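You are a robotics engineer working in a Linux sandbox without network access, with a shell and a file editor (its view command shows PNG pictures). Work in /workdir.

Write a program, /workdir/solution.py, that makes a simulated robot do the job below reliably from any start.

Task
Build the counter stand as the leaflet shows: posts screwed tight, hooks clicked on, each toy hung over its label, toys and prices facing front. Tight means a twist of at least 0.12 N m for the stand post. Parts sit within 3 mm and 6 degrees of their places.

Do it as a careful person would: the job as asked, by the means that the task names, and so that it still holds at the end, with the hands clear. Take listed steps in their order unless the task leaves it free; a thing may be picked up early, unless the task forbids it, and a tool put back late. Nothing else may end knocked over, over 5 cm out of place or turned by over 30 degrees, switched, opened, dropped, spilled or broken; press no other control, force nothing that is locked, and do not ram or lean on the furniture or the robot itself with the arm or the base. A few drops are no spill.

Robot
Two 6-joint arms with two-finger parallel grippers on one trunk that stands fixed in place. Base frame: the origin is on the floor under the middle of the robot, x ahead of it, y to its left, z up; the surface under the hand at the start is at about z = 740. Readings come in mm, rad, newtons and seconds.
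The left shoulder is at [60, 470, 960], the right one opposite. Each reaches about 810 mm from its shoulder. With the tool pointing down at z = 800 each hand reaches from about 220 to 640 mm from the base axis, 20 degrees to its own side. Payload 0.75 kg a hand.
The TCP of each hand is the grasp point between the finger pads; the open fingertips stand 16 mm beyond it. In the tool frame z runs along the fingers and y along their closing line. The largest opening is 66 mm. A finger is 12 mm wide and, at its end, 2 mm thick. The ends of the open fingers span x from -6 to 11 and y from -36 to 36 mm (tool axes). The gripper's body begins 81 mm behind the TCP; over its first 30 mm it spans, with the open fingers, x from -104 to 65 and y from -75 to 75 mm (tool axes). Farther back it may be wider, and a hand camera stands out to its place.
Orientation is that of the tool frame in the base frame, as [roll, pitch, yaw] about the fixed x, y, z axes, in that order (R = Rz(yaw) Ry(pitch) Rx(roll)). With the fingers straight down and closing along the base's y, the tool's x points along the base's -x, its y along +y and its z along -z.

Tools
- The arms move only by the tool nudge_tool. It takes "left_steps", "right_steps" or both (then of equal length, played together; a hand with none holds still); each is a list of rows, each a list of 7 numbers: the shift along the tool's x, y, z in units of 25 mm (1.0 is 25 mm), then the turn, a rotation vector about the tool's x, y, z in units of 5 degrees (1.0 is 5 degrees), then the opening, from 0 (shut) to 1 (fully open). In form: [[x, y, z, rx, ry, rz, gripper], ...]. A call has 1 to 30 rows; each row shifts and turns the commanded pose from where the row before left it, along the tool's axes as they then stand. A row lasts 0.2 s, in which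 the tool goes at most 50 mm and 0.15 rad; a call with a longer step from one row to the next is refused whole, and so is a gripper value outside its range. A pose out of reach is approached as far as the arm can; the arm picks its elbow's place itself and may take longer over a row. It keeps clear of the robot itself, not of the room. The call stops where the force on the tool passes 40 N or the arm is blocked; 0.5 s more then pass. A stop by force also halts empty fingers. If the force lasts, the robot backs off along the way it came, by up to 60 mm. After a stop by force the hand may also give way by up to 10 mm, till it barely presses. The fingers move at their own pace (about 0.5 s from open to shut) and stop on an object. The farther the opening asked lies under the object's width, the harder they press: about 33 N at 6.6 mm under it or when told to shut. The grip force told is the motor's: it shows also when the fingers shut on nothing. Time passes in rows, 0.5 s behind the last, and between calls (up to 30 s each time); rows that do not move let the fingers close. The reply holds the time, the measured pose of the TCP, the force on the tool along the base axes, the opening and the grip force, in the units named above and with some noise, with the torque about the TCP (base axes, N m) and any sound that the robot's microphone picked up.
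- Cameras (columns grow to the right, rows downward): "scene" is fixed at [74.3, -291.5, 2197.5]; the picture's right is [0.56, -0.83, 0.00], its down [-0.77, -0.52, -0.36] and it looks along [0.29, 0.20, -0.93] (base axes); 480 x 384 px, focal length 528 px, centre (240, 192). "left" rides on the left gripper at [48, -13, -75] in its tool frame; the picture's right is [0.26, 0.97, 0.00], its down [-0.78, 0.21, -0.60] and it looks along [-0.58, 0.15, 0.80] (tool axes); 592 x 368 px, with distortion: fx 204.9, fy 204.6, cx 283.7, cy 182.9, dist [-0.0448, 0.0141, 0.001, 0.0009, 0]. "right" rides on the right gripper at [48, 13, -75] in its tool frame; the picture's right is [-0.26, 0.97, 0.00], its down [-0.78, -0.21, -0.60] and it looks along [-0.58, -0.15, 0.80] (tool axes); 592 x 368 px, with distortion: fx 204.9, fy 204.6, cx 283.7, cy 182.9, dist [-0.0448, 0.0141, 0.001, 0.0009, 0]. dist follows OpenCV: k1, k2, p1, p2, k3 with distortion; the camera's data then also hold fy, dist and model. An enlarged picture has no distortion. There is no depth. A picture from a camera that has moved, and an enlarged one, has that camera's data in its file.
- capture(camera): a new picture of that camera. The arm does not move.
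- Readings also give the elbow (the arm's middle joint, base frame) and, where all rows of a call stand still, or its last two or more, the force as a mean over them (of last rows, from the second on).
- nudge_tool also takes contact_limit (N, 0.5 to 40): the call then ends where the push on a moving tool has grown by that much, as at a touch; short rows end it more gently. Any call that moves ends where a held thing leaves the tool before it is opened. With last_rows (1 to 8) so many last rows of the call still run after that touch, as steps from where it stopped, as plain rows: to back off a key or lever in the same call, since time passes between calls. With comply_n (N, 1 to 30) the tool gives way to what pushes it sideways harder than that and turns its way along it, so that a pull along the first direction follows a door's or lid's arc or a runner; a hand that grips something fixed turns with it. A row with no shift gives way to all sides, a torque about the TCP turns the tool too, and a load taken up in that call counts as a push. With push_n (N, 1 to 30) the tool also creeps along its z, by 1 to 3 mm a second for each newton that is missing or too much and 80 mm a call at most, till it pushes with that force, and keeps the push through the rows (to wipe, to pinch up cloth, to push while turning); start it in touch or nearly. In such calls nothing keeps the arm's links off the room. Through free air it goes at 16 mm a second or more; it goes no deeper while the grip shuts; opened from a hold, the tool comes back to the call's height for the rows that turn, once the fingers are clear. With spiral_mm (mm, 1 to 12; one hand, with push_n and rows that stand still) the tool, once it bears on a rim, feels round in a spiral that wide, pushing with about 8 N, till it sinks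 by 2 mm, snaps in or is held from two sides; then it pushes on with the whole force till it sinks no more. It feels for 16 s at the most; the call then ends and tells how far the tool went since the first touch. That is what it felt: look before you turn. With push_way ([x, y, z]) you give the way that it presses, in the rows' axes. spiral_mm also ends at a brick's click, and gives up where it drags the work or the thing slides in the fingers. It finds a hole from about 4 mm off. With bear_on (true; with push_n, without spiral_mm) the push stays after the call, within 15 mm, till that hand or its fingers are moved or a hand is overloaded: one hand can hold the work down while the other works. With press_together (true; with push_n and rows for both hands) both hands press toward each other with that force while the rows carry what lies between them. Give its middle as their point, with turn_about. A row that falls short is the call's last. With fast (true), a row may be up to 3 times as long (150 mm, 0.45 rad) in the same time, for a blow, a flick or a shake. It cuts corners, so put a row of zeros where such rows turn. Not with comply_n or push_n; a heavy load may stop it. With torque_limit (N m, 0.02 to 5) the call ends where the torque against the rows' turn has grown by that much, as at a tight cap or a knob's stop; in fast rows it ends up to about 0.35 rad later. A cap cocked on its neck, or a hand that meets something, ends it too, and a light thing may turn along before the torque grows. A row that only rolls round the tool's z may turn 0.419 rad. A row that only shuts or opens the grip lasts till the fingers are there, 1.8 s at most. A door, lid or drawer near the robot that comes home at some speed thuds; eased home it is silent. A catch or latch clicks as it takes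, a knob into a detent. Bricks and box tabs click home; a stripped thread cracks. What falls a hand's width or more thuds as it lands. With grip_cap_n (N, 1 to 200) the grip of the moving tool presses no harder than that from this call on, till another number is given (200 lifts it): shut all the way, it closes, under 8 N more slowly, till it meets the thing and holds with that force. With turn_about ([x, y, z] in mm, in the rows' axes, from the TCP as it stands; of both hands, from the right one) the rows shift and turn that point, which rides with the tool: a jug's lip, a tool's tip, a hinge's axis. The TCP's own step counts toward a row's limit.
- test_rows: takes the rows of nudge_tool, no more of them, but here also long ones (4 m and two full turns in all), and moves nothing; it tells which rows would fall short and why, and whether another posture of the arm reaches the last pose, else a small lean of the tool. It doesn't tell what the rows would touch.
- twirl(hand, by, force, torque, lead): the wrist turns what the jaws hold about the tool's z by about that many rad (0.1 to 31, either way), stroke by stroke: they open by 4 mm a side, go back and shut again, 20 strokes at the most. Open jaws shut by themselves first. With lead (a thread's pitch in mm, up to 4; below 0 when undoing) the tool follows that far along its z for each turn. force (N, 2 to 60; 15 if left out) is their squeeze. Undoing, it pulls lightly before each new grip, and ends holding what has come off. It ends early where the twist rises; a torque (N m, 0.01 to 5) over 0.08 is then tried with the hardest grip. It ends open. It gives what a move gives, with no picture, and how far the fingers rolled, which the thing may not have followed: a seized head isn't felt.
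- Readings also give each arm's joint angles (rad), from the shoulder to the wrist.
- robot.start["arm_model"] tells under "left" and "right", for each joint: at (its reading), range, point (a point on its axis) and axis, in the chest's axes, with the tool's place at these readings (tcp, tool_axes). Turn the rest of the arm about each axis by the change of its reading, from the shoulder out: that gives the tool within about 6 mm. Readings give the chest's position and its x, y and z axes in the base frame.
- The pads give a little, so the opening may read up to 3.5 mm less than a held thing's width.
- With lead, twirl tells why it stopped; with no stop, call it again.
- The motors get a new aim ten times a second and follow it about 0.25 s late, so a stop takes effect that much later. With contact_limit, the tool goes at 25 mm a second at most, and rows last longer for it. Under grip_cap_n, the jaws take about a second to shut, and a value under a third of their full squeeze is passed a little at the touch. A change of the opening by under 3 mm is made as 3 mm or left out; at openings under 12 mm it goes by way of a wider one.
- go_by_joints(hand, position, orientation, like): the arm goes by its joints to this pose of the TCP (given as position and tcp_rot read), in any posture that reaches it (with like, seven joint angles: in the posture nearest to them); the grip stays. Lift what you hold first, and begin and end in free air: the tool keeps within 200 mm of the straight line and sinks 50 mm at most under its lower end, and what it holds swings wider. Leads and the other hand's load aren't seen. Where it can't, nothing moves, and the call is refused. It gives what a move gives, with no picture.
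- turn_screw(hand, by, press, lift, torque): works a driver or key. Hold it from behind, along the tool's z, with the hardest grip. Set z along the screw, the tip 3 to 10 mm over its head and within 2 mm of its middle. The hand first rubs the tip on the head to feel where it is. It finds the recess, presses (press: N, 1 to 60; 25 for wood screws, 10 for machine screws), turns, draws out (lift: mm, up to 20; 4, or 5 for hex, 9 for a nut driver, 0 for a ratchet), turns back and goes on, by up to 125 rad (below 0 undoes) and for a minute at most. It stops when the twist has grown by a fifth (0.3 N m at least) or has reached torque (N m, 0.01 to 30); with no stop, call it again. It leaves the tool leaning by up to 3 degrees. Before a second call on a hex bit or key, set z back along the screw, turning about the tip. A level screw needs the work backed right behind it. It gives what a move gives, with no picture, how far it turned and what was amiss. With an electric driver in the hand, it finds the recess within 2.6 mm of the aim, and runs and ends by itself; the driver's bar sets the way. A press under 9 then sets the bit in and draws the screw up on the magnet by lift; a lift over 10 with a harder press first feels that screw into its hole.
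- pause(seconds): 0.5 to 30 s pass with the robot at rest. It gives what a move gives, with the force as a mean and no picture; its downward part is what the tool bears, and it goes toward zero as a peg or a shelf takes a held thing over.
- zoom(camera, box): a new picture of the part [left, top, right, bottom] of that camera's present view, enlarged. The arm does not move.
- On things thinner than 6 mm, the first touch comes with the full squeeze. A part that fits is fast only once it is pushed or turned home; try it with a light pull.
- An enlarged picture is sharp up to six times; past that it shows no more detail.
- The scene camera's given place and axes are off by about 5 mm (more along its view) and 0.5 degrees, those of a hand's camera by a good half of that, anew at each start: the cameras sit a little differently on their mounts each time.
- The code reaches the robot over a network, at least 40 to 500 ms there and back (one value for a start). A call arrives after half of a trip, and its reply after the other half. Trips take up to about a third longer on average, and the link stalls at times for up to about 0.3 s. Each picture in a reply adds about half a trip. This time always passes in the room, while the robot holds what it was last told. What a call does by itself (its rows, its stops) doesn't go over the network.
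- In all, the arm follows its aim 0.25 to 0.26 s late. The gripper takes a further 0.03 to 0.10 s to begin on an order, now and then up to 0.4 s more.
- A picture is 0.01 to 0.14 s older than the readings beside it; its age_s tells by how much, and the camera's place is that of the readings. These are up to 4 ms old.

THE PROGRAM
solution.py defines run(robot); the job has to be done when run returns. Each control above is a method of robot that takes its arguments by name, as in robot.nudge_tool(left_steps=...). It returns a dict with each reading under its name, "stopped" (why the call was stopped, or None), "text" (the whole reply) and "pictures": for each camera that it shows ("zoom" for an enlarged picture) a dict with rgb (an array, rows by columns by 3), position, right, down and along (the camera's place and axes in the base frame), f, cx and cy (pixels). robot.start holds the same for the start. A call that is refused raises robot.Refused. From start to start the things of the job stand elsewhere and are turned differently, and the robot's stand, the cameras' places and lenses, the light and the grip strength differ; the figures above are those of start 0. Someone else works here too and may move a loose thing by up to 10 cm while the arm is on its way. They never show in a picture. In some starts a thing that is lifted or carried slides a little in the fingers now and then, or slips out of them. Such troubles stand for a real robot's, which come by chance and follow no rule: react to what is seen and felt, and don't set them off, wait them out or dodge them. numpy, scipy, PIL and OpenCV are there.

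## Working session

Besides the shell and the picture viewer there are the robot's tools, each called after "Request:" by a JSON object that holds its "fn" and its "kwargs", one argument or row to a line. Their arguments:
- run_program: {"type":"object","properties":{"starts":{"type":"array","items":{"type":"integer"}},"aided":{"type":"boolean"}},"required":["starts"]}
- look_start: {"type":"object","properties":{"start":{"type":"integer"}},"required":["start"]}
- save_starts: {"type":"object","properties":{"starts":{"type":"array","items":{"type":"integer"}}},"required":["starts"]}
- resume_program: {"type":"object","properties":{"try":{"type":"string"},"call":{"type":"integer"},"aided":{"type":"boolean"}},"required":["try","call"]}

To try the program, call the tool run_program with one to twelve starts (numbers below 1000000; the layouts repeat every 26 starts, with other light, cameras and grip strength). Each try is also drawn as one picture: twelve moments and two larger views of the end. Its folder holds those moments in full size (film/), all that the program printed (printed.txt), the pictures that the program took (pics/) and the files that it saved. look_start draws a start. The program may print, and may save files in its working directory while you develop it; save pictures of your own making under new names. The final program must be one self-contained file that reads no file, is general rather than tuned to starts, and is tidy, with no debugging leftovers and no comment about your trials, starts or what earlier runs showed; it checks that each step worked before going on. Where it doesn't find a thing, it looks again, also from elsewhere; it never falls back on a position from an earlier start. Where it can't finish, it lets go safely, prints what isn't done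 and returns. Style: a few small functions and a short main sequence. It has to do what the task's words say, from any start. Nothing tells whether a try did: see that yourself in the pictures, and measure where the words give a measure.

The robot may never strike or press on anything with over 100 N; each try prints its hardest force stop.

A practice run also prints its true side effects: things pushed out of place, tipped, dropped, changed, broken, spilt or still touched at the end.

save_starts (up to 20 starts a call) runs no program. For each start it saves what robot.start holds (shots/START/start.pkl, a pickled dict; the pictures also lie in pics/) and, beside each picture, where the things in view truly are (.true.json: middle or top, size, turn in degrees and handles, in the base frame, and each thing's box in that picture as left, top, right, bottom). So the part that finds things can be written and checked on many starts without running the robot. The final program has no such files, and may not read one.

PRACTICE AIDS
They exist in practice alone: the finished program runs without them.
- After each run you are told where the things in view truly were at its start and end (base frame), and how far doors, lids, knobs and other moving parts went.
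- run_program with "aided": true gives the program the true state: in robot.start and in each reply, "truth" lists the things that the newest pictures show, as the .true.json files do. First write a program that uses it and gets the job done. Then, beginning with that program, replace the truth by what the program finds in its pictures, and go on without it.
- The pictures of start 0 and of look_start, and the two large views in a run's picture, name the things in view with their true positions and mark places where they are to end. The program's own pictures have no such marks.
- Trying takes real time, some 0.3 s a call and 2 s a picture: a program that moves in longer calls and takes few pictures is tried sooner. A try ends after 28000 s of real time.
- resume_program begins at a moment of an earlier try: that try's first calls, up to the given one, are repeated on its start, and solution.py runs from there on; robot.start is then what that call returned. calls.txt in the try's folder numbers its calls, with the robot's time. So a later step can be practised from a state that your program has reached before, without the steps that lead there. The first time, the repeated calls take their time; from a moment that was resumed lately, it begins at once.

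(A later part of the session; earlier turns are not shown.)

```bash
cd /workdir; cat src/70_kinds* src/60_world*
```

```text
# ------------------------------------------------------------------------------------------- how parts are handled

BACK = pose(-45 * Z)
MAKESHIFT = 7  # A grip that costs so much does not bear the part's weight; it serves to slide the part nearer.


def pinches(point, closing, ahead, tilts, width, cost=0.0, depth=8.0):
    """Grips (tool pose, width, cost) whose tips reach `depth` mm past a point, tilted about the closing line."""
    return [(facing(point, apply(pose(turn=tilt * DEG * closing), ahead), side * closing)
             @ pose((-3.5, 0, depth - 15.5)), width, cost) for tilt in tilts for side in both(1)]


def opening_for(width):
    return np.minimum(width + 13, WIDEST)


class Kind:
    """A sort of part: its grips, its `way` into its seat, and the `spots` that meet the seat within `slack`.

    It may be pushed on with `force`, and has jammed if it then still lags by `jam` mm. In picking it up, the hand
    may be askew by one of the angles `skews`, since the part lines itself up as the fingers shut.
    """

    def __init__(self, shape, grips, way, spots, slack=4.5, force=9.0, jam=9.0, skews=(0,)):
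        self.shape, self.balls, self.way, self.spots = shape, shape.balls(9), way, np.array(spots, float)
        self.turns, self.slack, self.force, self.jam, self.skews = shape.turns, slack, force, jam, np.array(skews) * DEG
        tools, widths, costs = (np.array(column) for column in zip(*grips))
        hands = moved(tools @ pose(-Z * [[[0]], [[15]], [[30]]]), hand_balls(opening_for(widths)))
        kept = clearance(hands, [(shape, np.eye(4))]).min(0) > 1.5
        self.grips, self.widths, self.costs = self.turns[:, None] @ tools[kept], widths[kept], costs[kept]

    def handover_costs(self, grip, width, beside=()):
        """For each grip of a second hand, how near it comes to the hand that has the given grip, or to other things."""
        giver = [part for back in (0, 20, 45) for part in hand_shapes(grip @ pose(-back * Z), opening_for(width))]
        hands = moved(np.array([self.grips, self.grips @ pose(-25 * Z)]), hand_balls(opening_for(self.widths)))
        gaps = clearance(hands, [*giver, *hand_shapes(grip, width), *beside], 16).min(0)
        return np.where((gaps > 5) & (self.costs < MAKESHIFT), 6 - gaps / 8 + self.costs, np.inf)

    def resting_costs(self):
        """For each grip, how much the hand is in the way of putting the part squarely on the table."""
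        hands = moved(self.shape.rests[:2, None] @ self.grips[0], hand_balls(opening_for(self.widths + 8)))
        return ((hands[..., 3] - hands[..., 2]).max(-1).clip(0, 10) + [[0], [3]]).min(0)

    def handovers(self):
        return np.array([self.handover_costs(*grip).min(0) for grip in zip(self.grips[0], self.widths)])


class Part(Body):
    """A body that a `step` of the leaflet puts at the pose `seat` of its `host`, where it meets its `mates`."""
    done, tries, turned, approaches = False, 0, 0.0, ()

    def __init__(self, belief, step, name, kind, host, seat, mates=()):
        super().__init__(belief, name, kind.shape)
        self.kind, self.host, self.seat, self.home, self.other_mates = kind, host, seat, host.home @ seat, mates
        self.step, self.spread, self.propped = step, 4.0, 0.7 if kind.shape is PRICE else 9.0

    @property
    def mates(self):
        return self.other_mates or [self.host]

    def way(self, run_up=0):
        """The poses by which the part goes into its seat, after one that lies `run_up` mm before them."""
        steps = self.kind.way
        if run_up:
            steps = np.array([pose(run_up * unit(steps[0, :3, 3] - steps[1, :3, 3])) @ steps[0], *steps])
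        return self.host.pose @ steps @ self.seat

    def offset(self, goal):
        """How far the spots that meet the seat lie from where they would be in the given pose."""
        spots = self.kind.spots
        return norm(apply(goal @ self.kind.turns, spots) - apply(self.pose, spots), axis=2).max(1).min()

    def lag(self, step):
        """How far the part is from that stretch of its way which begins at a step."""
        return min(map(self.offset, line(*self.way()[[step, -1]], 2)))

    @property
    def at_seat(self):
        return self.known and self.lag(0) < 18

    def take_as_seated(self):
        self.put(self.host, self.seat, scatter(1.5, 80 / self.shape.radius))

    def sits(self, slack):
        seat = self.host.pose @ self.seat
        if self.shape is CARD:  # It may hang a little farther along the hook.
            seat = self.host.pose @ pose(np.clip(self.local[1, 3] - self.seat[1, 3], -8, 8) * Y) @ self.seat
        tilt = norm(seat[:3, 2] - self.pose[:3, 2]) if self.shape is POST else self.shape.mismatch(seat, self.pose)
        note('SITS', self.name, misfit(self))  # DEV
        return self.offset(seat) < slack and tilt < 6 * DEG

    def read_print(self, picture, placed, screens):
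        """Adds up how the part looks, for each flip that keeps its outline and each design, and takes the best flip."""
        middle, read = self.shape.middle * Z, {CARD: read_card, PRICE: read_price}.get(self.shape)
        side = unit(inv(placed)[:3, 3] - middle)[1]
        if not read or abs(side) < 0.25 or self.done:
            return
        rgb, shows = face_in(picture, self.shape, placed, screens)
        if shows.mean() < 0.35:
            return
        scores = np.array([read(rgb[::up, ::up], shows[::up, ::up], front == (side < 0))
                           for up in (1, -1) for front in (True, False)])
        if scores.max() > 0.3:
            looks = self.looks + scores * shows.mean()
            flip = looks.max(1).argmax()
            note('  PRINT', self.name, flip, scores[flip], scores.max(1))  # DEV
            self.looks = looks[np.arange(4) ^ flip]
            self.relabel(pose(middle, np.pi * [0 * X, Z, Y, X][flip]) @ pose(-middle))


def post_grips():
    for z, width, cost in ((50, 20, 0), (120, 20, 1.5), (185, 12, 3)):
        for tilt in (-30, 0, 20, 35, 50, 60):
            yield from pinches(z * Z, Y, X, [tilt], width, cost, 8 + abs(tilt) / 15)
    yield from pinches(13 * Z, Y, X, (30, 36, 39, 42), 28, 4, 6)


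def bar_grips():
    for x in (-42, -18, -9, 0, 9, 18, 42):
        yield from pinches((x, -11.75, 12), Y, -Z, (-45, -38, -20, 0, 20, 38, 45), 3.5, (x / 16) ** 2, 7)
        for side in both(1):
            yield from pinches((x, -11.75, 11), Z, side * Y, (-35, 0, 35), 22, 1 + (x / 22) ** 2)
    yield from pinches((0, -11.75, 11), Z, -Y, [0], 22, 5, 1.5)
    for x, aside in itertools.product(STUDS, (-0.2, 0, 0.2)):
        yield from pinches((x, 0, 37), unit((1, aside, 0)), -Z, range(-80, 81, 20), 20, MAKESHIFT, 9)


def header_grips():
    for x in range(-100, 101, 25):
        yield from pinches((x, 0, 48), Y, -Z, (0, 20, 32, 42), 4, abs(x) / 30, 13)


def hook_grips():
    for roll in np.linspace(-112.5, 112.5, 11):
        closing, ahead = apply(pose(turn=roll * DEG * Y), [X, -Z])
        for y in (-30, -56):
            yield from pinches((0, y, 11.8), closing, ahead, (-40, -20, 0, 20, 40), 3, abs(roll) / 100 - y / 60, 6)
    for side in both(1):
        yield from pinches((side * 7, 0, -6), Y, -side * X, range(-60, 61, 20), 10.6, 2, 4)
    yield from pinches((0, -81.3, 22), Y, -Z, (-90, -45, 0, 45, 90), 2.7, 2, 5)
    yield from pinches((0, 0, -6), X, -Z, range(-180, 1, 30), 24, 1, 6)


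def card_grips():
    for side in both(1):
        for x, z, tilts, cost in ((26, 47, range(-45, 136, 15), 0), (26, 32, range(45, 136, 15), 0),
                                  (30, -49, range(90, 211, 15), 1), (31, -5, (60, 90, 120), 2)):
            yield from pinches((side * x, 0, z), side * Y, -Z, tilts, 1.6, cost, 7 - 2 * cost)
    yield from pinches((0, 0, -50), Y, Z, (-30, 0, 30), 1.6, 2, 4)
    yield from pinches((0, -12, -13), X, Y, (-40, 0, 40), 46, 4, 7)


def price_grips():
    for x in (-15, 0, 15):
        yield from pinches((x, 0, 17), Y, -Z, range(-100, 101, 10), 11, abs(x) / 15, 7)
    yield from pinches((0, 0, 17), X, -Z, [*range(-60, 61, 10), *range(90, 271, 30)], 52, 1.5, 3)


def drop_way(*heights):
    return pose(np.outer(heights, Z))


POSTS = Kind(POST, post_grips(), drop_way(17, 2), [(0, 0, 0)], slack=8, jam=7.5)
BARS = Kind(BAR, bar_grips(), drop_way(82, 52, 25, 0), [(x, 0, 0) for x in STUDS], skews=(0, -15, 15, -25, 25, -35, 35))
HEADERS = Kind(HEADER, header_grips(), drop_way(31, 5, 0), [(x, 0, 0) for x in STUDS])
HOOKS = Kind(HOOK, hook_grips(), drop_way(26, 0), [(0, 0, -15)], skews=(0, -15, 15, -30, 30))
PRICES = Kind(PRICE, price_grips(), drop_way(20, -1), [(0, 0, 0)], force=6, jam=11.5, skews=(0, -15, 15, -30, 30))
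CARDS = Kind(CARD, card_grips(), pose([(0, -46, 8), (0, -38, 8), (0, -24, 3), (0, 0, 2)]), [(0, 0, 43)],
             force=1.5, skews=(0, -20, 20, -35, 35, -45, 45))
# ------------------------------------------------------------------------------------------------------- the world

class World:
    """The robot and all that is known about the table."""

    def __init__(self, robot):
        self.robot, self.belief, self.heard = robot, Belief(), ""
        self.base, self.parts, self.bodies, self.brinks, self.wanted = None, [], [], [], set()
        self.arms = [Arm(self, side) for side in ("left", "right")]
        self.scene = Camera(self.belief, "scene", robot.start["pictures"]["scene"])

    def call(self, control, **arguments):
        try:
            reply = getattr(self.robot, control)(**arguments)
        except self.robot.Refused as refusal:
            raise Mishap(str(refusal)) from refusal
        if "left_position" in reply:
            self.heard += reply["text"]
            for arm in self.arms:
                arm.read(reply)
        return reply

    @property
    def stand(self):
        """The base and the parts that sit on it."""
        return [self.base, *(part for part in self.parts if part.parent is part.host)]

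    @property
    def loose_parts(self):
        return [part for part in self.parts if part.known and not part.parent]

    def things(self, *without):
        return [(body.shape, body.pose) for body in self.bodies if body.known and body not in without]

    def stand_to_be(self, base, before=None):
        """The shapes and poses of the stand on a base, when it is finished or as it is before some part is added."""
        parts = [part for part in self.parts if not before or part.step <= before.step and part is not before]
        return [(body.shape, base @ body.home) for body in (self.base, *parts)]

    def obstacles(self, *without):
        heights = [body.shape.high[2] - body.shape.low[2] for body in self.wanted if not body.known]
        return FURNITURE + self.things(*without) + [(UNEXPLORED, pose(height * Z)) for height in sorted(heights)[-1:]]

    def screens(self, camera, *without):
        arms = [part for arm in self.arms for part in arm.shapes() if arm is not camera.arm or part[0] is not PALM]
        return [(shape, np.eye(4)) for shape in TRUNK] + self.things(*without) + arms

    def snap(self, camera, centre, radius):
        """An enlarged picture of what lies within `radius` of `centre`."""
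        seen = apply(inv(camera.pose), centre)
        depth = max(seen[2], 10)
        share = np.clip(radius * camera.focal * norm(seen) / depth ** 2 / camera.size[1], 1 / 12, 1 / 2)
        half = camera.size * share
        pixel = np.clip(seen[:2] / depth * camera.focal + camera.centre, half, camera.size - half)
        data = self.call("zoom", camera=camera.name, box=np.r_[pixel - half, pixel + half].tolist())["pictures"]["zoom"]
        if camera.arm:
            camera.arm.bend_to(camera_pose(data) @ inv(camera.told))
        return Picture(data)

    def match(self, camera, picture, body):
        """Fits a body to a fresh picture. Returns the fit, what may hide the body, and the news for the filter."""
        expected, cov, jacobian = body.seen_from(camera)
        about, back = adjoint(pose(body.shape.middle)), inv(camera.pose)
        cov = 1.5 * cov + about @ scatter(0.7, 0.25) @ about.T
        screens = [(KNUCKLES, body.pose)] if body.shape is FINGERTIPS else self.screens(camera, body)
        screens = [(shape, back @ placed) for shape, placed in screens]
        fit = picture.fit(body.shape, expected, cov, screens)
        return fit, screens, (jacobian, fit.weight, (fit.weight + inv(cov)) @ twist_of(inv(expected) @ fit.pose))

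    def measure(self, camera, picture, body, least=0.5):
        """Takes in a body's pose and returns how much of its outline shows; 0 if it is not where it should be."""
        fit, screens, news = self.match(camera, picture, body)
        if fit.share < least or fit.surprise > 30:
            return 0
        self.belief.update(*news)
        body.read_print(picture, fit.pose, screens)
        return fit.share

    def choose(self, camera, picture, body, guesses):
        """Puts a body at that one of some guesses (the arguments of its `put`) which fits a fresh picture best."""
        def merit(guess):
            body.put(*guess)
            return self.match(camera, picture, body)[0].merit

        body.put(*(max(guesses, key=merit) if len(guesses) > 1 else guesses[0]))

    def look(self, camera, centre, radius, *bodies):
        picture = self.snap(camera, centre, radius)
        return [self.measure(camera, picture, body) for body in bodies]

    def glimpse(self, body):
        """Whether any camera, from where it is, sees the body where it should be."""
        cameras = [camera for camera in (self.scene, *(arm.camera for arm in self.arms)) if camera.covers(body.middle)]
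        return any(self.measure(camera, self.snap(camera, body.middle, body.shape.radius + 20), body, 0.58)
                   for camera in cameras)

    def cards_touching(self, card):
        return [other for other in self.loose_parts if other is not card and other.shape is card.shape is CARD
                and clearance(moved(card.pose, card.kind.balls), [(CARD, other.pose)]) < 1]

    def holder(self, part):
        return next((arm for arm in self.arms if arm.held is part), None)

    def free_arm(self, place):
        """The empty arm that is nearest to a place."""
        return min(self.arms, key=lambda arm: (arm.held is not None, norm(arm.shoulder[:3, 3] - place)))

    def lookouts(self, arm, spots, wanted, distance, kept_free):
        """Yields joint angles at which an arm's camera sees the spots, from about that direction and distance."""
        centre, count = spots.mean(0), 2000
        ways = unit(unit(wanted) + RANDOM.normal(0, 1, (count, 3)) * RANDOM.random((count, 1)))
        distances = distance * np.exp(RANDOM.normal(0.15, 0.35, count))
        eyes, aside = centre + ways * distances[:, None], RANDOM.normal(-0.38 * X, (0.06, 0.13, 0), (count, 3))
        cameras = facing(eyes, -ways, RANDOM.normal(0, 1, (count, 3))) @ pose(turn=aside)
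        joints = arm.solve(cameras @ inv(arm.camera.local))
        costs = 3 * norm(ways - unit(wanted), axis=1) + 2 * abs(np.log(distances / distance))
        order = np.argsort(costs + 0.4 * norm(joints - arm.joints, axis=1))
        order, obstacles = order[leeway(joints[order]) > 0.05], arm.obstacles()
        screens = [part for part in obstacles if part[0].distance(apply(inv(part[1]), spots)).min() > 7]
        for some in map(np.array, itertools.batched(order, 20)):
            for k in some[arm.room(joints[some], [*obstacles, *kept_free], WIDEST) > 28]:
                if hidden(spots, eyes[k], screens).mean() < 0.25:
                    yield joints[k]

    def view(self, arm, spots, wanted, distance, kept_free=()):
        for joints in itertools.islice(self.lookouts(arm, np.atleast_2d(spots), wanted, distance, kept_free), 3):
            with contextlib.suppress(NoWay):
                arm.travel(joints)
                return arm.open_to(WIDEST)
        raise NoWay(f"the {arm.side} camera finds no place to look from")
```

```bash
cd /workdir; cat lg; ./lg 055_start147 'INSTALL|MISHAP|SITS|STEP|PICK|GRIP|HANDOVER|SEAT' 200 | tail -50
```

```text
#!/bin/bash
# usage: lg RUN [regex] [width] [from] [to]
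d=/workdir/runs/$1; [ -d $d ] || d=$(ls -d /workdir/runs/$1* | head -1)
sed -E -e 's/ +/ /g; s/\[ /[/g; s/\. / /g; s/ \]/]/g; s/-0([] ])/0\1/g; s/^\[([0-9]+) [0-9]+s c[0-9]+\]/\1/; s/ share//; s/ 0.00 sur 0.0 inno.*//' $d/log.txt | awk -v a=${4:-0} -v b=${5:-99999} '$1+0>=a && $1+0<=b' | grep -E "${2:-.}" | cut -c1-${3:-170}
271 GRIP hook 3.0 2.7 25.9
427 INSTALL post 0 0
427 PICK post 0 0 15 6 1.3 140 [-6.24 0 50.1] [0.82 0 -0.57]
437 GRIP post 20 19.2 25.7
438 SEAT 0.3
456 STEP 1 ([[-0.2, -0.1, 4.4]], [0.3, 0.2, 0.4]) [-4.9 1.5 3.1]
460 SITS post ([[-0.1, 0.1, 3.7]], [-0.5, -0.3, 0.8])
677 SITS post ([[0.6, -0.2, 0.4]], [-0.1, 0.2, 0.7])
677 INSTALL post 1 0
677 PICK post 0 0 11 5 3.8 192 [-4.6 0 55.4] [0.94 0 -0.34]
687 GRIP post 20 19.2 26.1
688 SEAT 2.6
711 STEP 1 ([[0.6, 0.2, 4.0]], [0.2, 0.3, -1.0]) [-3.6 3.1 2]
715 SITS post ([[0.1, -0.1, 4.0]], [0.3, 0.2, 0.1])
946 SITS post ([[0.3, -0.6, 0.1]], [-0.0, 0.0, 0.2])
946 INSTALL bar 2 0
946 PICK bar 1 0 0 77 6.3 209 [1.43 -19.9 11] [-0.57 0.82 0]
954 GRIP bar 22.0 21.7 26.1
955 SEAT 3.0
984 STEP 1 ([[-0.9, 2.4, 76.3], [-0.9, 1.3, 74.0]], [2.5, 0.4, -0.2]) [-5.6 -7.5 4.2]
987 STEP 1 ([[-0.5, -1.3, 32.0], [-0.6, -1.2, 37.9]], [-0.8, -1.0, 0.0]) [-3.3 -3 -8.7]
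990 STEP 2 ([[-2.6, 0.3, 31.7], [-2.6, 0.5, 34.2]], [-0.0, -0.4, 0.0]) [-8.4 -10.5 0.3]
993 STEP 2 ([[-2.1, -1.9, 13.4], [-2.1, -1.3, 14.7]], [-0.9, -0.2, 0.1]) [-1.7 -3.7 -3.9]
996 STEP 3 ([[-2.4, 1.9, 13.8], [-2.4, -2.0, 14.9]], [-0.1, -0.2, -0.6]) [-4.6 -5.7 0.7]
999 STEP 3 ([[-4.7, -1.2, 0.3], [-4.7, -2.6, 0.4]], [-1.3, -0.0, -0.2]) [-5.4 -6.2 -3.9]
1002 STEP 3 ([[-4.6, -0.1, 2.6], [-4.6, -4.2, 1.1]], [-0.6, 0.3, -0.7]) [-0.1 -1 -3.2]
1006 SITS bar ([[-4.2, -0.9, 0.6], [-4.2, -4.9, -0.4]], [-0.4, 0.2, -0.7])
1010 SITS bar ([[-4.5, 2.2, 0.1], [-4.5, -4.4, -0.5]], [-0.5, 0.1, -1.1])
1012 SITS bar ([[-1.7, 3.1, 0.6], [-1.8, -4.0, -1.6]], [-0.8, 0.4, -1.2])
1014 SITS bar ([[-2.2, 0.8, 1.4], [-2.3, -7.0, -1.4]], [-0.6, 0.5, -1.3])
1014 MISHAP the bar does not sit in its seat [65.9, 35.7]
1019 INSTALL bar 2 1
1019 PICK bar 0 0 0 59 1.4 513 [-2.48 -11.75 20.85] [0.62 0 -0.79]
1028 GRIP bar 3.5 3.6 26.3
1032 MISHAP stopped in row 9 (left hand): the held thing left the tool; the commanded pose is now the measured one [0.0, 35.7]
1039 INSTALL bar 2 2
1068 PICK bar 1 0 0 141 16.4 62 [-170.86 5.68 41.58] [-0.19 -0.97 -0.17]
1076 MISHAP the bar is not where it was [65.7, 32.7]
1082 INSTALL bar 2 3
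1104 PICK bar 0 0 0 227 16.1 103 [170.86 5.68 41.58] [0.19 -0.97 -0.17]
1110 MISHAP the bar is not where it was [32.9, 32.7]
1116 INSTALL bar 2 4
1143 PICK bar 1 0 0 159 18.2 119 [-172 5.79 41.58] [0 -0.98 -0.17]
1151 MISHAP the bar is not where it was [65.7, 32.7]
1157 INSTALL bar 2 5
1189 PICK bar 0 1 0 75 6.0 92 [-3.5 -19.25 11] [0 1 0.]
1200 MISHAP the bar is not where it was [38.8, 32.7]
1206 INSTALL bar 2 6
1229 PICK bar 0 1 0 64 18.5 86 [-0.38 -11.75 21.18] [-0.34 0 -0.94]
1237 MISHAP the left hand is held up [19.4, 32.7]
```

```bash
cd /workdir; ./lg 055_start147 'fit|SITS|STEP|BADBODY|BODY' 180 955 1034 | head -130
```

```text
960 fit l_bar ok 0.69 sur 2.0 inno [-3.1 1.4 2.4 0.4 0 -0.2] at [553.5 106.8 1021.8]
961 fit r_bar ok 0.71 sur 1.4 inno [0.5 -0.4 -1 0.1 0 0.2] at [554.2 107.7 1021.8]
962 fit s_base ok 0.96 sur 0.2 inno [0 -0.8 -0.1 0 0 0] at [509.4 98.3 752.5]
963 fit l_bar ok 0.69 sur 2.1 inno [0.6 -0.8 -0.4 0 0.1 0] at [554.1 107.4 1021.7]
963 fit l_post FAIL
963 fit l_post ok 0.68 sur 0.7 inno [-0.5 0 -0.8 0 0 0] at [587 -60.8 861.7]
964 fit s_bar ok 0.79 sur 2.1 inno [0.3 -1 -0.5 0 -0.1 0.2] at [553.3 106.9 1021.6]
964 fit s_post ok 0.86 sur 1.6 inno [-0.4 -0.9 -0.2 0 0.1 0] at [513.5 275.5 862]
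964 fit s_post FAIL
965 fit l_bar ok 0.80 sur 0.9 inno [0.3 -0.2 -0.1 -0.2 0.1 0.1] at [553.3 106.9 1021.5]
965 fit l_post FAIL
965 fit l_post ok 0.76 sur 1.8 inno [-0.4 -0.3 -1 0.1 0 0] at [586.6 -60.6 861.6]
966 fit s_bar ok 0.76 sur 4.1 inno [1.3 -0.3 0.2 0.1 0.1 -0.2] at [552.6 106.2 1022.8]
966 fit s_post FAIL
966 fit s_post ok 0.90 sur 1.0 inno [0.6 -0.1 0.1 0.1 0 0] at [586.4 -61.7 861.7]
972 fit l_bar ok 0.69 sur 0.6 inno [-0.1 0.4 0.4 0 0 0] at [548.8 107.6 998.1]
972 fit l_post FAIL
972 fit l_post ok 0.67 sur 0.6 inno [0.2 0.2 0.4 0 -0.1 0] at [586.4 -61.7 861.7]
973 fit r_bar ok 0.78 sur 2.0 inno [0.1 -0.2 -0.2 0.1 0.1 0.3] at [549.9 108.7 998.7]
973 fit r_post FAIL
973 fit r_post FAIL
974 fit s_bar ok 0.78 sur 2.8 inno [-0.1 -0.5 -0.2 -0.1 -0.2 0.3] at [548.8 108.6 998.6]
974 fit s_post ok 0.91 sur 0.2 inno [0 -0.2 0 0 0.1 0] at [513.4 275.5 862]
974 fit s_post FAIL
975 fit l_bar ok 0.86 sur 4.0 inno [0.2 0.2 -0.4 -0.2 0.1 0.5] at [549.1 108.7 998.3]
975 fit l_post FAIL
975 fit l_post ok 0.97 sur 0.2 inno [-0.1 0.2 0 0.1 0 0] at [586.3 -61.7 861.7]
976 fit r_bar ok 0.57 sur 0.5 inno [0.5 -0.2 0 0 0 0] at [549.2 108.6 998.4]
976 fit r_post FAIL 0.01 sur 0.0 inno [0 0.1 0 0 0 0] at [513.4 275.5 861.9]
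976 fit r_post FAIL
977 fit s_bar ok 0.77 sur 2.3 inno [1 0.3 0.3 0 0 0.1] at [549.4 108.2 998.6]
977 fit s_post FAIL
977 fit s_post ok 0.94 sur 0.4 inno [0 -0.1 0 0.1 -0.1 0] at [586.2 -61.7 861.9]
983 fit l_bar ok 0.79 sur 0.7 inno [0.5 1.7 0.4 0.1 -0.6 0] at [550.7 106.8 993.2]
983 fit l_post FAIL
983 fit l_post ok 0.59 sur 2.9 inno [-0.3 2.3 0.2 0 0 0.3] at [588.3 -60.9 861.9]
984 fit r_bar ok 0.60 sur 2.1 inno [-0.3 -1.5 0 0.3 -0.1 0.2] at [550.7 108.2 993.9]
984 fit r_post FAIL
984 fit r_post FAIL
984 STEP 1 ([[-0.9, 2.4, 76.3], [-0.9, 1.3, 74.0]], [2.5, 0.4, -0.2]) [-5.6 -7.5 4.2]
986 fit l_bar ok 0.74 sur 0.3 inno [0.5 -0.1 0.2 0.1 0.6 -0.3] at [548.9 106.1 953.1]
986 fit l_post FAIL
986 fit l_post ok 0.57 sur 0.5 inno [0.7 -0.2 0.2 -0.1 -0.1 0] at [588.2 -61.7 861.8]
987 fit r_bar ok 0.64 sur 2.6 inno [0.2 -1.1 -0.1 0.7 0.4 0.3] at [549.1 107.2 953.9]
987 fit r_post FAIL
987 fit r_post FAIL
987 STEP 1 ([[-0.5, -1.3, 32.0], [-0.6, -1.2, 37.9]], [-0.8, -1.0, 0.0]) [-3.3 -3 -8.7]
989 fit l_bar ok 0.76 sur 0.6 inno [-1.1 -0.8 0.3 -0.2 -0.7 -0.2] at [548.6 107.3 952]
989 fit l_post FAIL
989 fit l_post ok 0.51 sur 0.8 inno [0.6 -1.1 0.1 0 0 -0.1] at [587.3 -62.6 861.9]
990 fit r_bar ok 0.61 sur 0.4 inno [-0.4 0.2 -0.1 -0.3 0.1 0] at [549.6 108.6 951.8]
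990 fit r_post FAIL
990 fit r_post FAIL
990 STEP 2 ([[-2.6, 0.3, 31.7], [-2.6, 0.5, 34.2]], [-0.0, -0.4, 0.0]) [-8.4 -10.5 0.3]
992 fit l_bar ok 0.67 sur 0.9 inno [1.3 0.3 0 0.4 1.1 0] at [548.4 106.6 932.2]
992 fit l_post FAIL
992 fit l_post ok 0.78 sur 2.5 inno [-0.4 0.6 0.8 -0.2 0 0.1] at [588.5 -62.5 861.9]
993 fit r_bar ok 0.66 sur 2.1 inno [0.7 -1 -0.1 0.3 0.1 -0.1] at [548.9 107.6 933]
993 fit r_post FAIL 0.41 sur 3.9 inno [-0.4 1.1 -1.6 -0.1 -0.1 -0.2] at [514.3 274.3 861.9]
993 fit r_post FAIL
993 STEP 2 ([[-2.1, -1.9, 13.4], [-2.1, -1.3, 14.7]], [-0.9, -0.2, 0.1]) [-1.7 -3.7 -3.9]
995 fit l_bar ok 0.78 sur 1.4 inno [-0.6 -0.8 -0.1 -1.2 -0.9 0.2] at [552.1 107.7 933.1]
995 fit l_post FAIL
995 fit l_post ok 0.81 sur 17.6 inno [-0.9 4.3 1.9 -0.3 0 0.4] at [593.7 -61.6 862]
996 fit r_bar ok 0.59 sur 1.0 inno [0.2 0.3 0.1 -0.2 -0.3 0] at [553.1 108.7 933.2]
996 fit r_post FAIL
996 fit r_post FAIL
996 STEP 3 ([[-2.4, 1.9, 13.8], [-2.4, -2.0, 14.9]], [-0.1, -0.2, -0.6]) [-4.6 -5.7 0.7]
998 fit l_bar ok 0.69 sur 0.7 inno [0.5 -1 -0.1 0.1 0.9 -0.6] at [549.1 107.1 919.2]
998 fit l_post FAIL
998 fit l_post ok 0.86 sur 7.9 inno [1.8 -3.1 0.5 0.2 0.1 -0.3] at [590.9 -64.2 862]
999 fit r_bar ok 0.62 sur 1.3 inno [0.8 -0.3 -0.1 0.3 0.2 0.1] at [549.9 108.1 919.3]
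999 fit r_post ok 1.00 sur 0.1 inno [0.2 -0.2 0.1 0 0 0.1] at [515.4 272.2 861.9]
999 fit r_post FAIL
999 STEP 3 ([[-4.7, -1.2, 0.3], [-4.7, -2.6, 0.4]], [-1.3, -0.0, -0.2]) [-5.4 -6.2 -3.9]
1001 fit l_bar ok 0.71 sur 0.3 inno [0.2 -0.1 0 0.4 0.5 -0.4] at [548.3 106.1 920.1]
1001 fit l_post FAIL
1001 fit l_post ok 0.94 sur 1.5 inno [1 -0.8 0.6 0 0.1 -0.1] at [590.6 -65.7 862]
1002 fit r_bar ok 0.61 sur 4.6 inno [1.2 -1.2 0 0.1 0 0] at [548.8 106.5 920.8]
1002 fit r_post ok 0.81 sur 0.4 inno [-0.2 -0.9 0 0 0 0.1] at [514.8 270.9 861.9]
1002 fit r_post FAIL
1002 STEP 3 ([[-4.6, -0.1, 2.6], [-4.6, -4.2, 1.1]], [-0.6, 0.3, -0.7]) [-0.1 -1 -3.2]
1005 fit l_post FAIL
1005 fit l_post ok 0.86 sur 0.5 inno [1.4 0.5 0.3 0 0 0.1] at [591.4 -67 862]
1005 fit l_bar ok 0.69 sur 2.1 inno [-3.2 -1.9 -1.4 -0.4 0.2 -0.6] at [550.1 103.6 917.3]
1006 fit r_post ok 0.79 sur 1.7 inno [-0.7 -0.8 -1 0.1 -0.1 0.1] at [514.3 270.1 861.9]
1006 fit r_post FAIL
1006 fit r_bar ok 0.64 sur 3.0 inno [-2.4 -1.1 1.7 -0.1 -0.1 -0.1] at [547.8 105.5 919]
1006 SITS bar ([[-4.2, -0.9, 0.6], [-4.2, -4.9, -0.4]], [-0.4, 0.2, -0.7])
1010 fit l_post ok 0.69 sur 1.7 inno [-0.6 -3.1 -0.1 -0.2 0.1 0.4] at [511.4 270.3 861.8]
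1010 fit l_post FAIL
1010 fit l_bar ok 0.72 sur 1.1 inno [-0.6 2.2 -0.5 -0.2 -0.1 -0.5] at [548.1 106.7 918.7]
1010 SITS bar ([[-4.5, 2.2, 0.1], [-4.5, -4.4, -0.5]], [-0.5, 0.1, -1.1])
1012 fit l_post ok 0.69 sur 2.7 inno [-3.4 -2.4 -0.1 -0.1 0.1 0.3] at [508.9 273 861.8]
1012 fit l_post ok 0.91 sur 0.2 inno [-0.2 0.2 0.2 0 0 0] at [589.5 -62.3 862.1]
1012 fit l_bar ok 0.69 sur 1.3 inno [2.6 1 -0.4 -0.3 0.2 -0.1] at [547.8 106.8 918.4]
1012 SITS bar ([[-1.7, 3.1, 0.6], [-1.8, -4.0, -1.6]], [-0.8, 0.4, -1.2])
1014 fit l_post ok 0.73 sur 1.0 inno [1.3 0.1 -0.8 -0.1 0.1 0] at [509.1 271.7 861.8]
1014 fit l_post ok 0.76 sur 4.1 inno [-1.5 3 0 0 0.1 0.3] at [593.6 -62 862.1]
1014 fit l_bar ok 0.76 sur 1.2 inno [-0.5 -2.9 0.4 0.2 0.1 -0.1] at [547.4 106.5 919]
1014 SITS bar ([[-2.2, 0.8, 1.4], [-2.3, -7.0, -1.4]], [-0.6, 0.5, -1.3])
1016 fit s_base ok 0.98 sur 3.2 inno [-3.8 -0.8 -0.1 -0.1 0 -1.9] at [509.7 98.9 752.5]
1017 fit s_rack ok 0.59 sur 0.3 inno [-1.3 -3.7 -0.1 0 0 -0.1] at [392.3 436.9 750]
1018 fit s_rack ok 0.94 sur 0.1 inno [0.9 1.6 0 0 0 0.1] at [623.7 -229.1 760.8]
1019 fit s_rack ok 0.89 sur 0.6 inno [0.3 0.2 -0.3 0.2 0 0.5] at [585.4 429.9 753]
1023 fit l_bar ok 0.73 sur 1.5 inno [-0.5 0.7 0.3 1 0 -0.3] at [547.9 107.1 919.1]
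1026 fit l_bar ok 0.65 sur 0.5 inno [0 -0.2 0.1 0.3 0 0] at [547.8 107 919.2]
```

```bash
cd /workdir; cat fm; ./fm 055_start147 1000-1014
```

```text
#!/bin/bash
# usage: fm RUN from-to [from-to ...]   (env P=regex, N=max, C=cols, S=scale)
d=runs/$1; shift
files=""
for r in "$@"; do a=${r%-*}; b=${r#*-}; files="$files $(ls $d/fits/*.jpg | grep -E "${P:-.}" | awk -F/ -v a=$a -v b=$b '{n=substr($4,1,4)+0; if (n>=a&&n<=b) print}')"; done
python mont.py ${O:-tmp/m.png} ${C:-3} ${S:-0.75} $(echo $files | tr ' ' '\n' | head -${N:-12})
```

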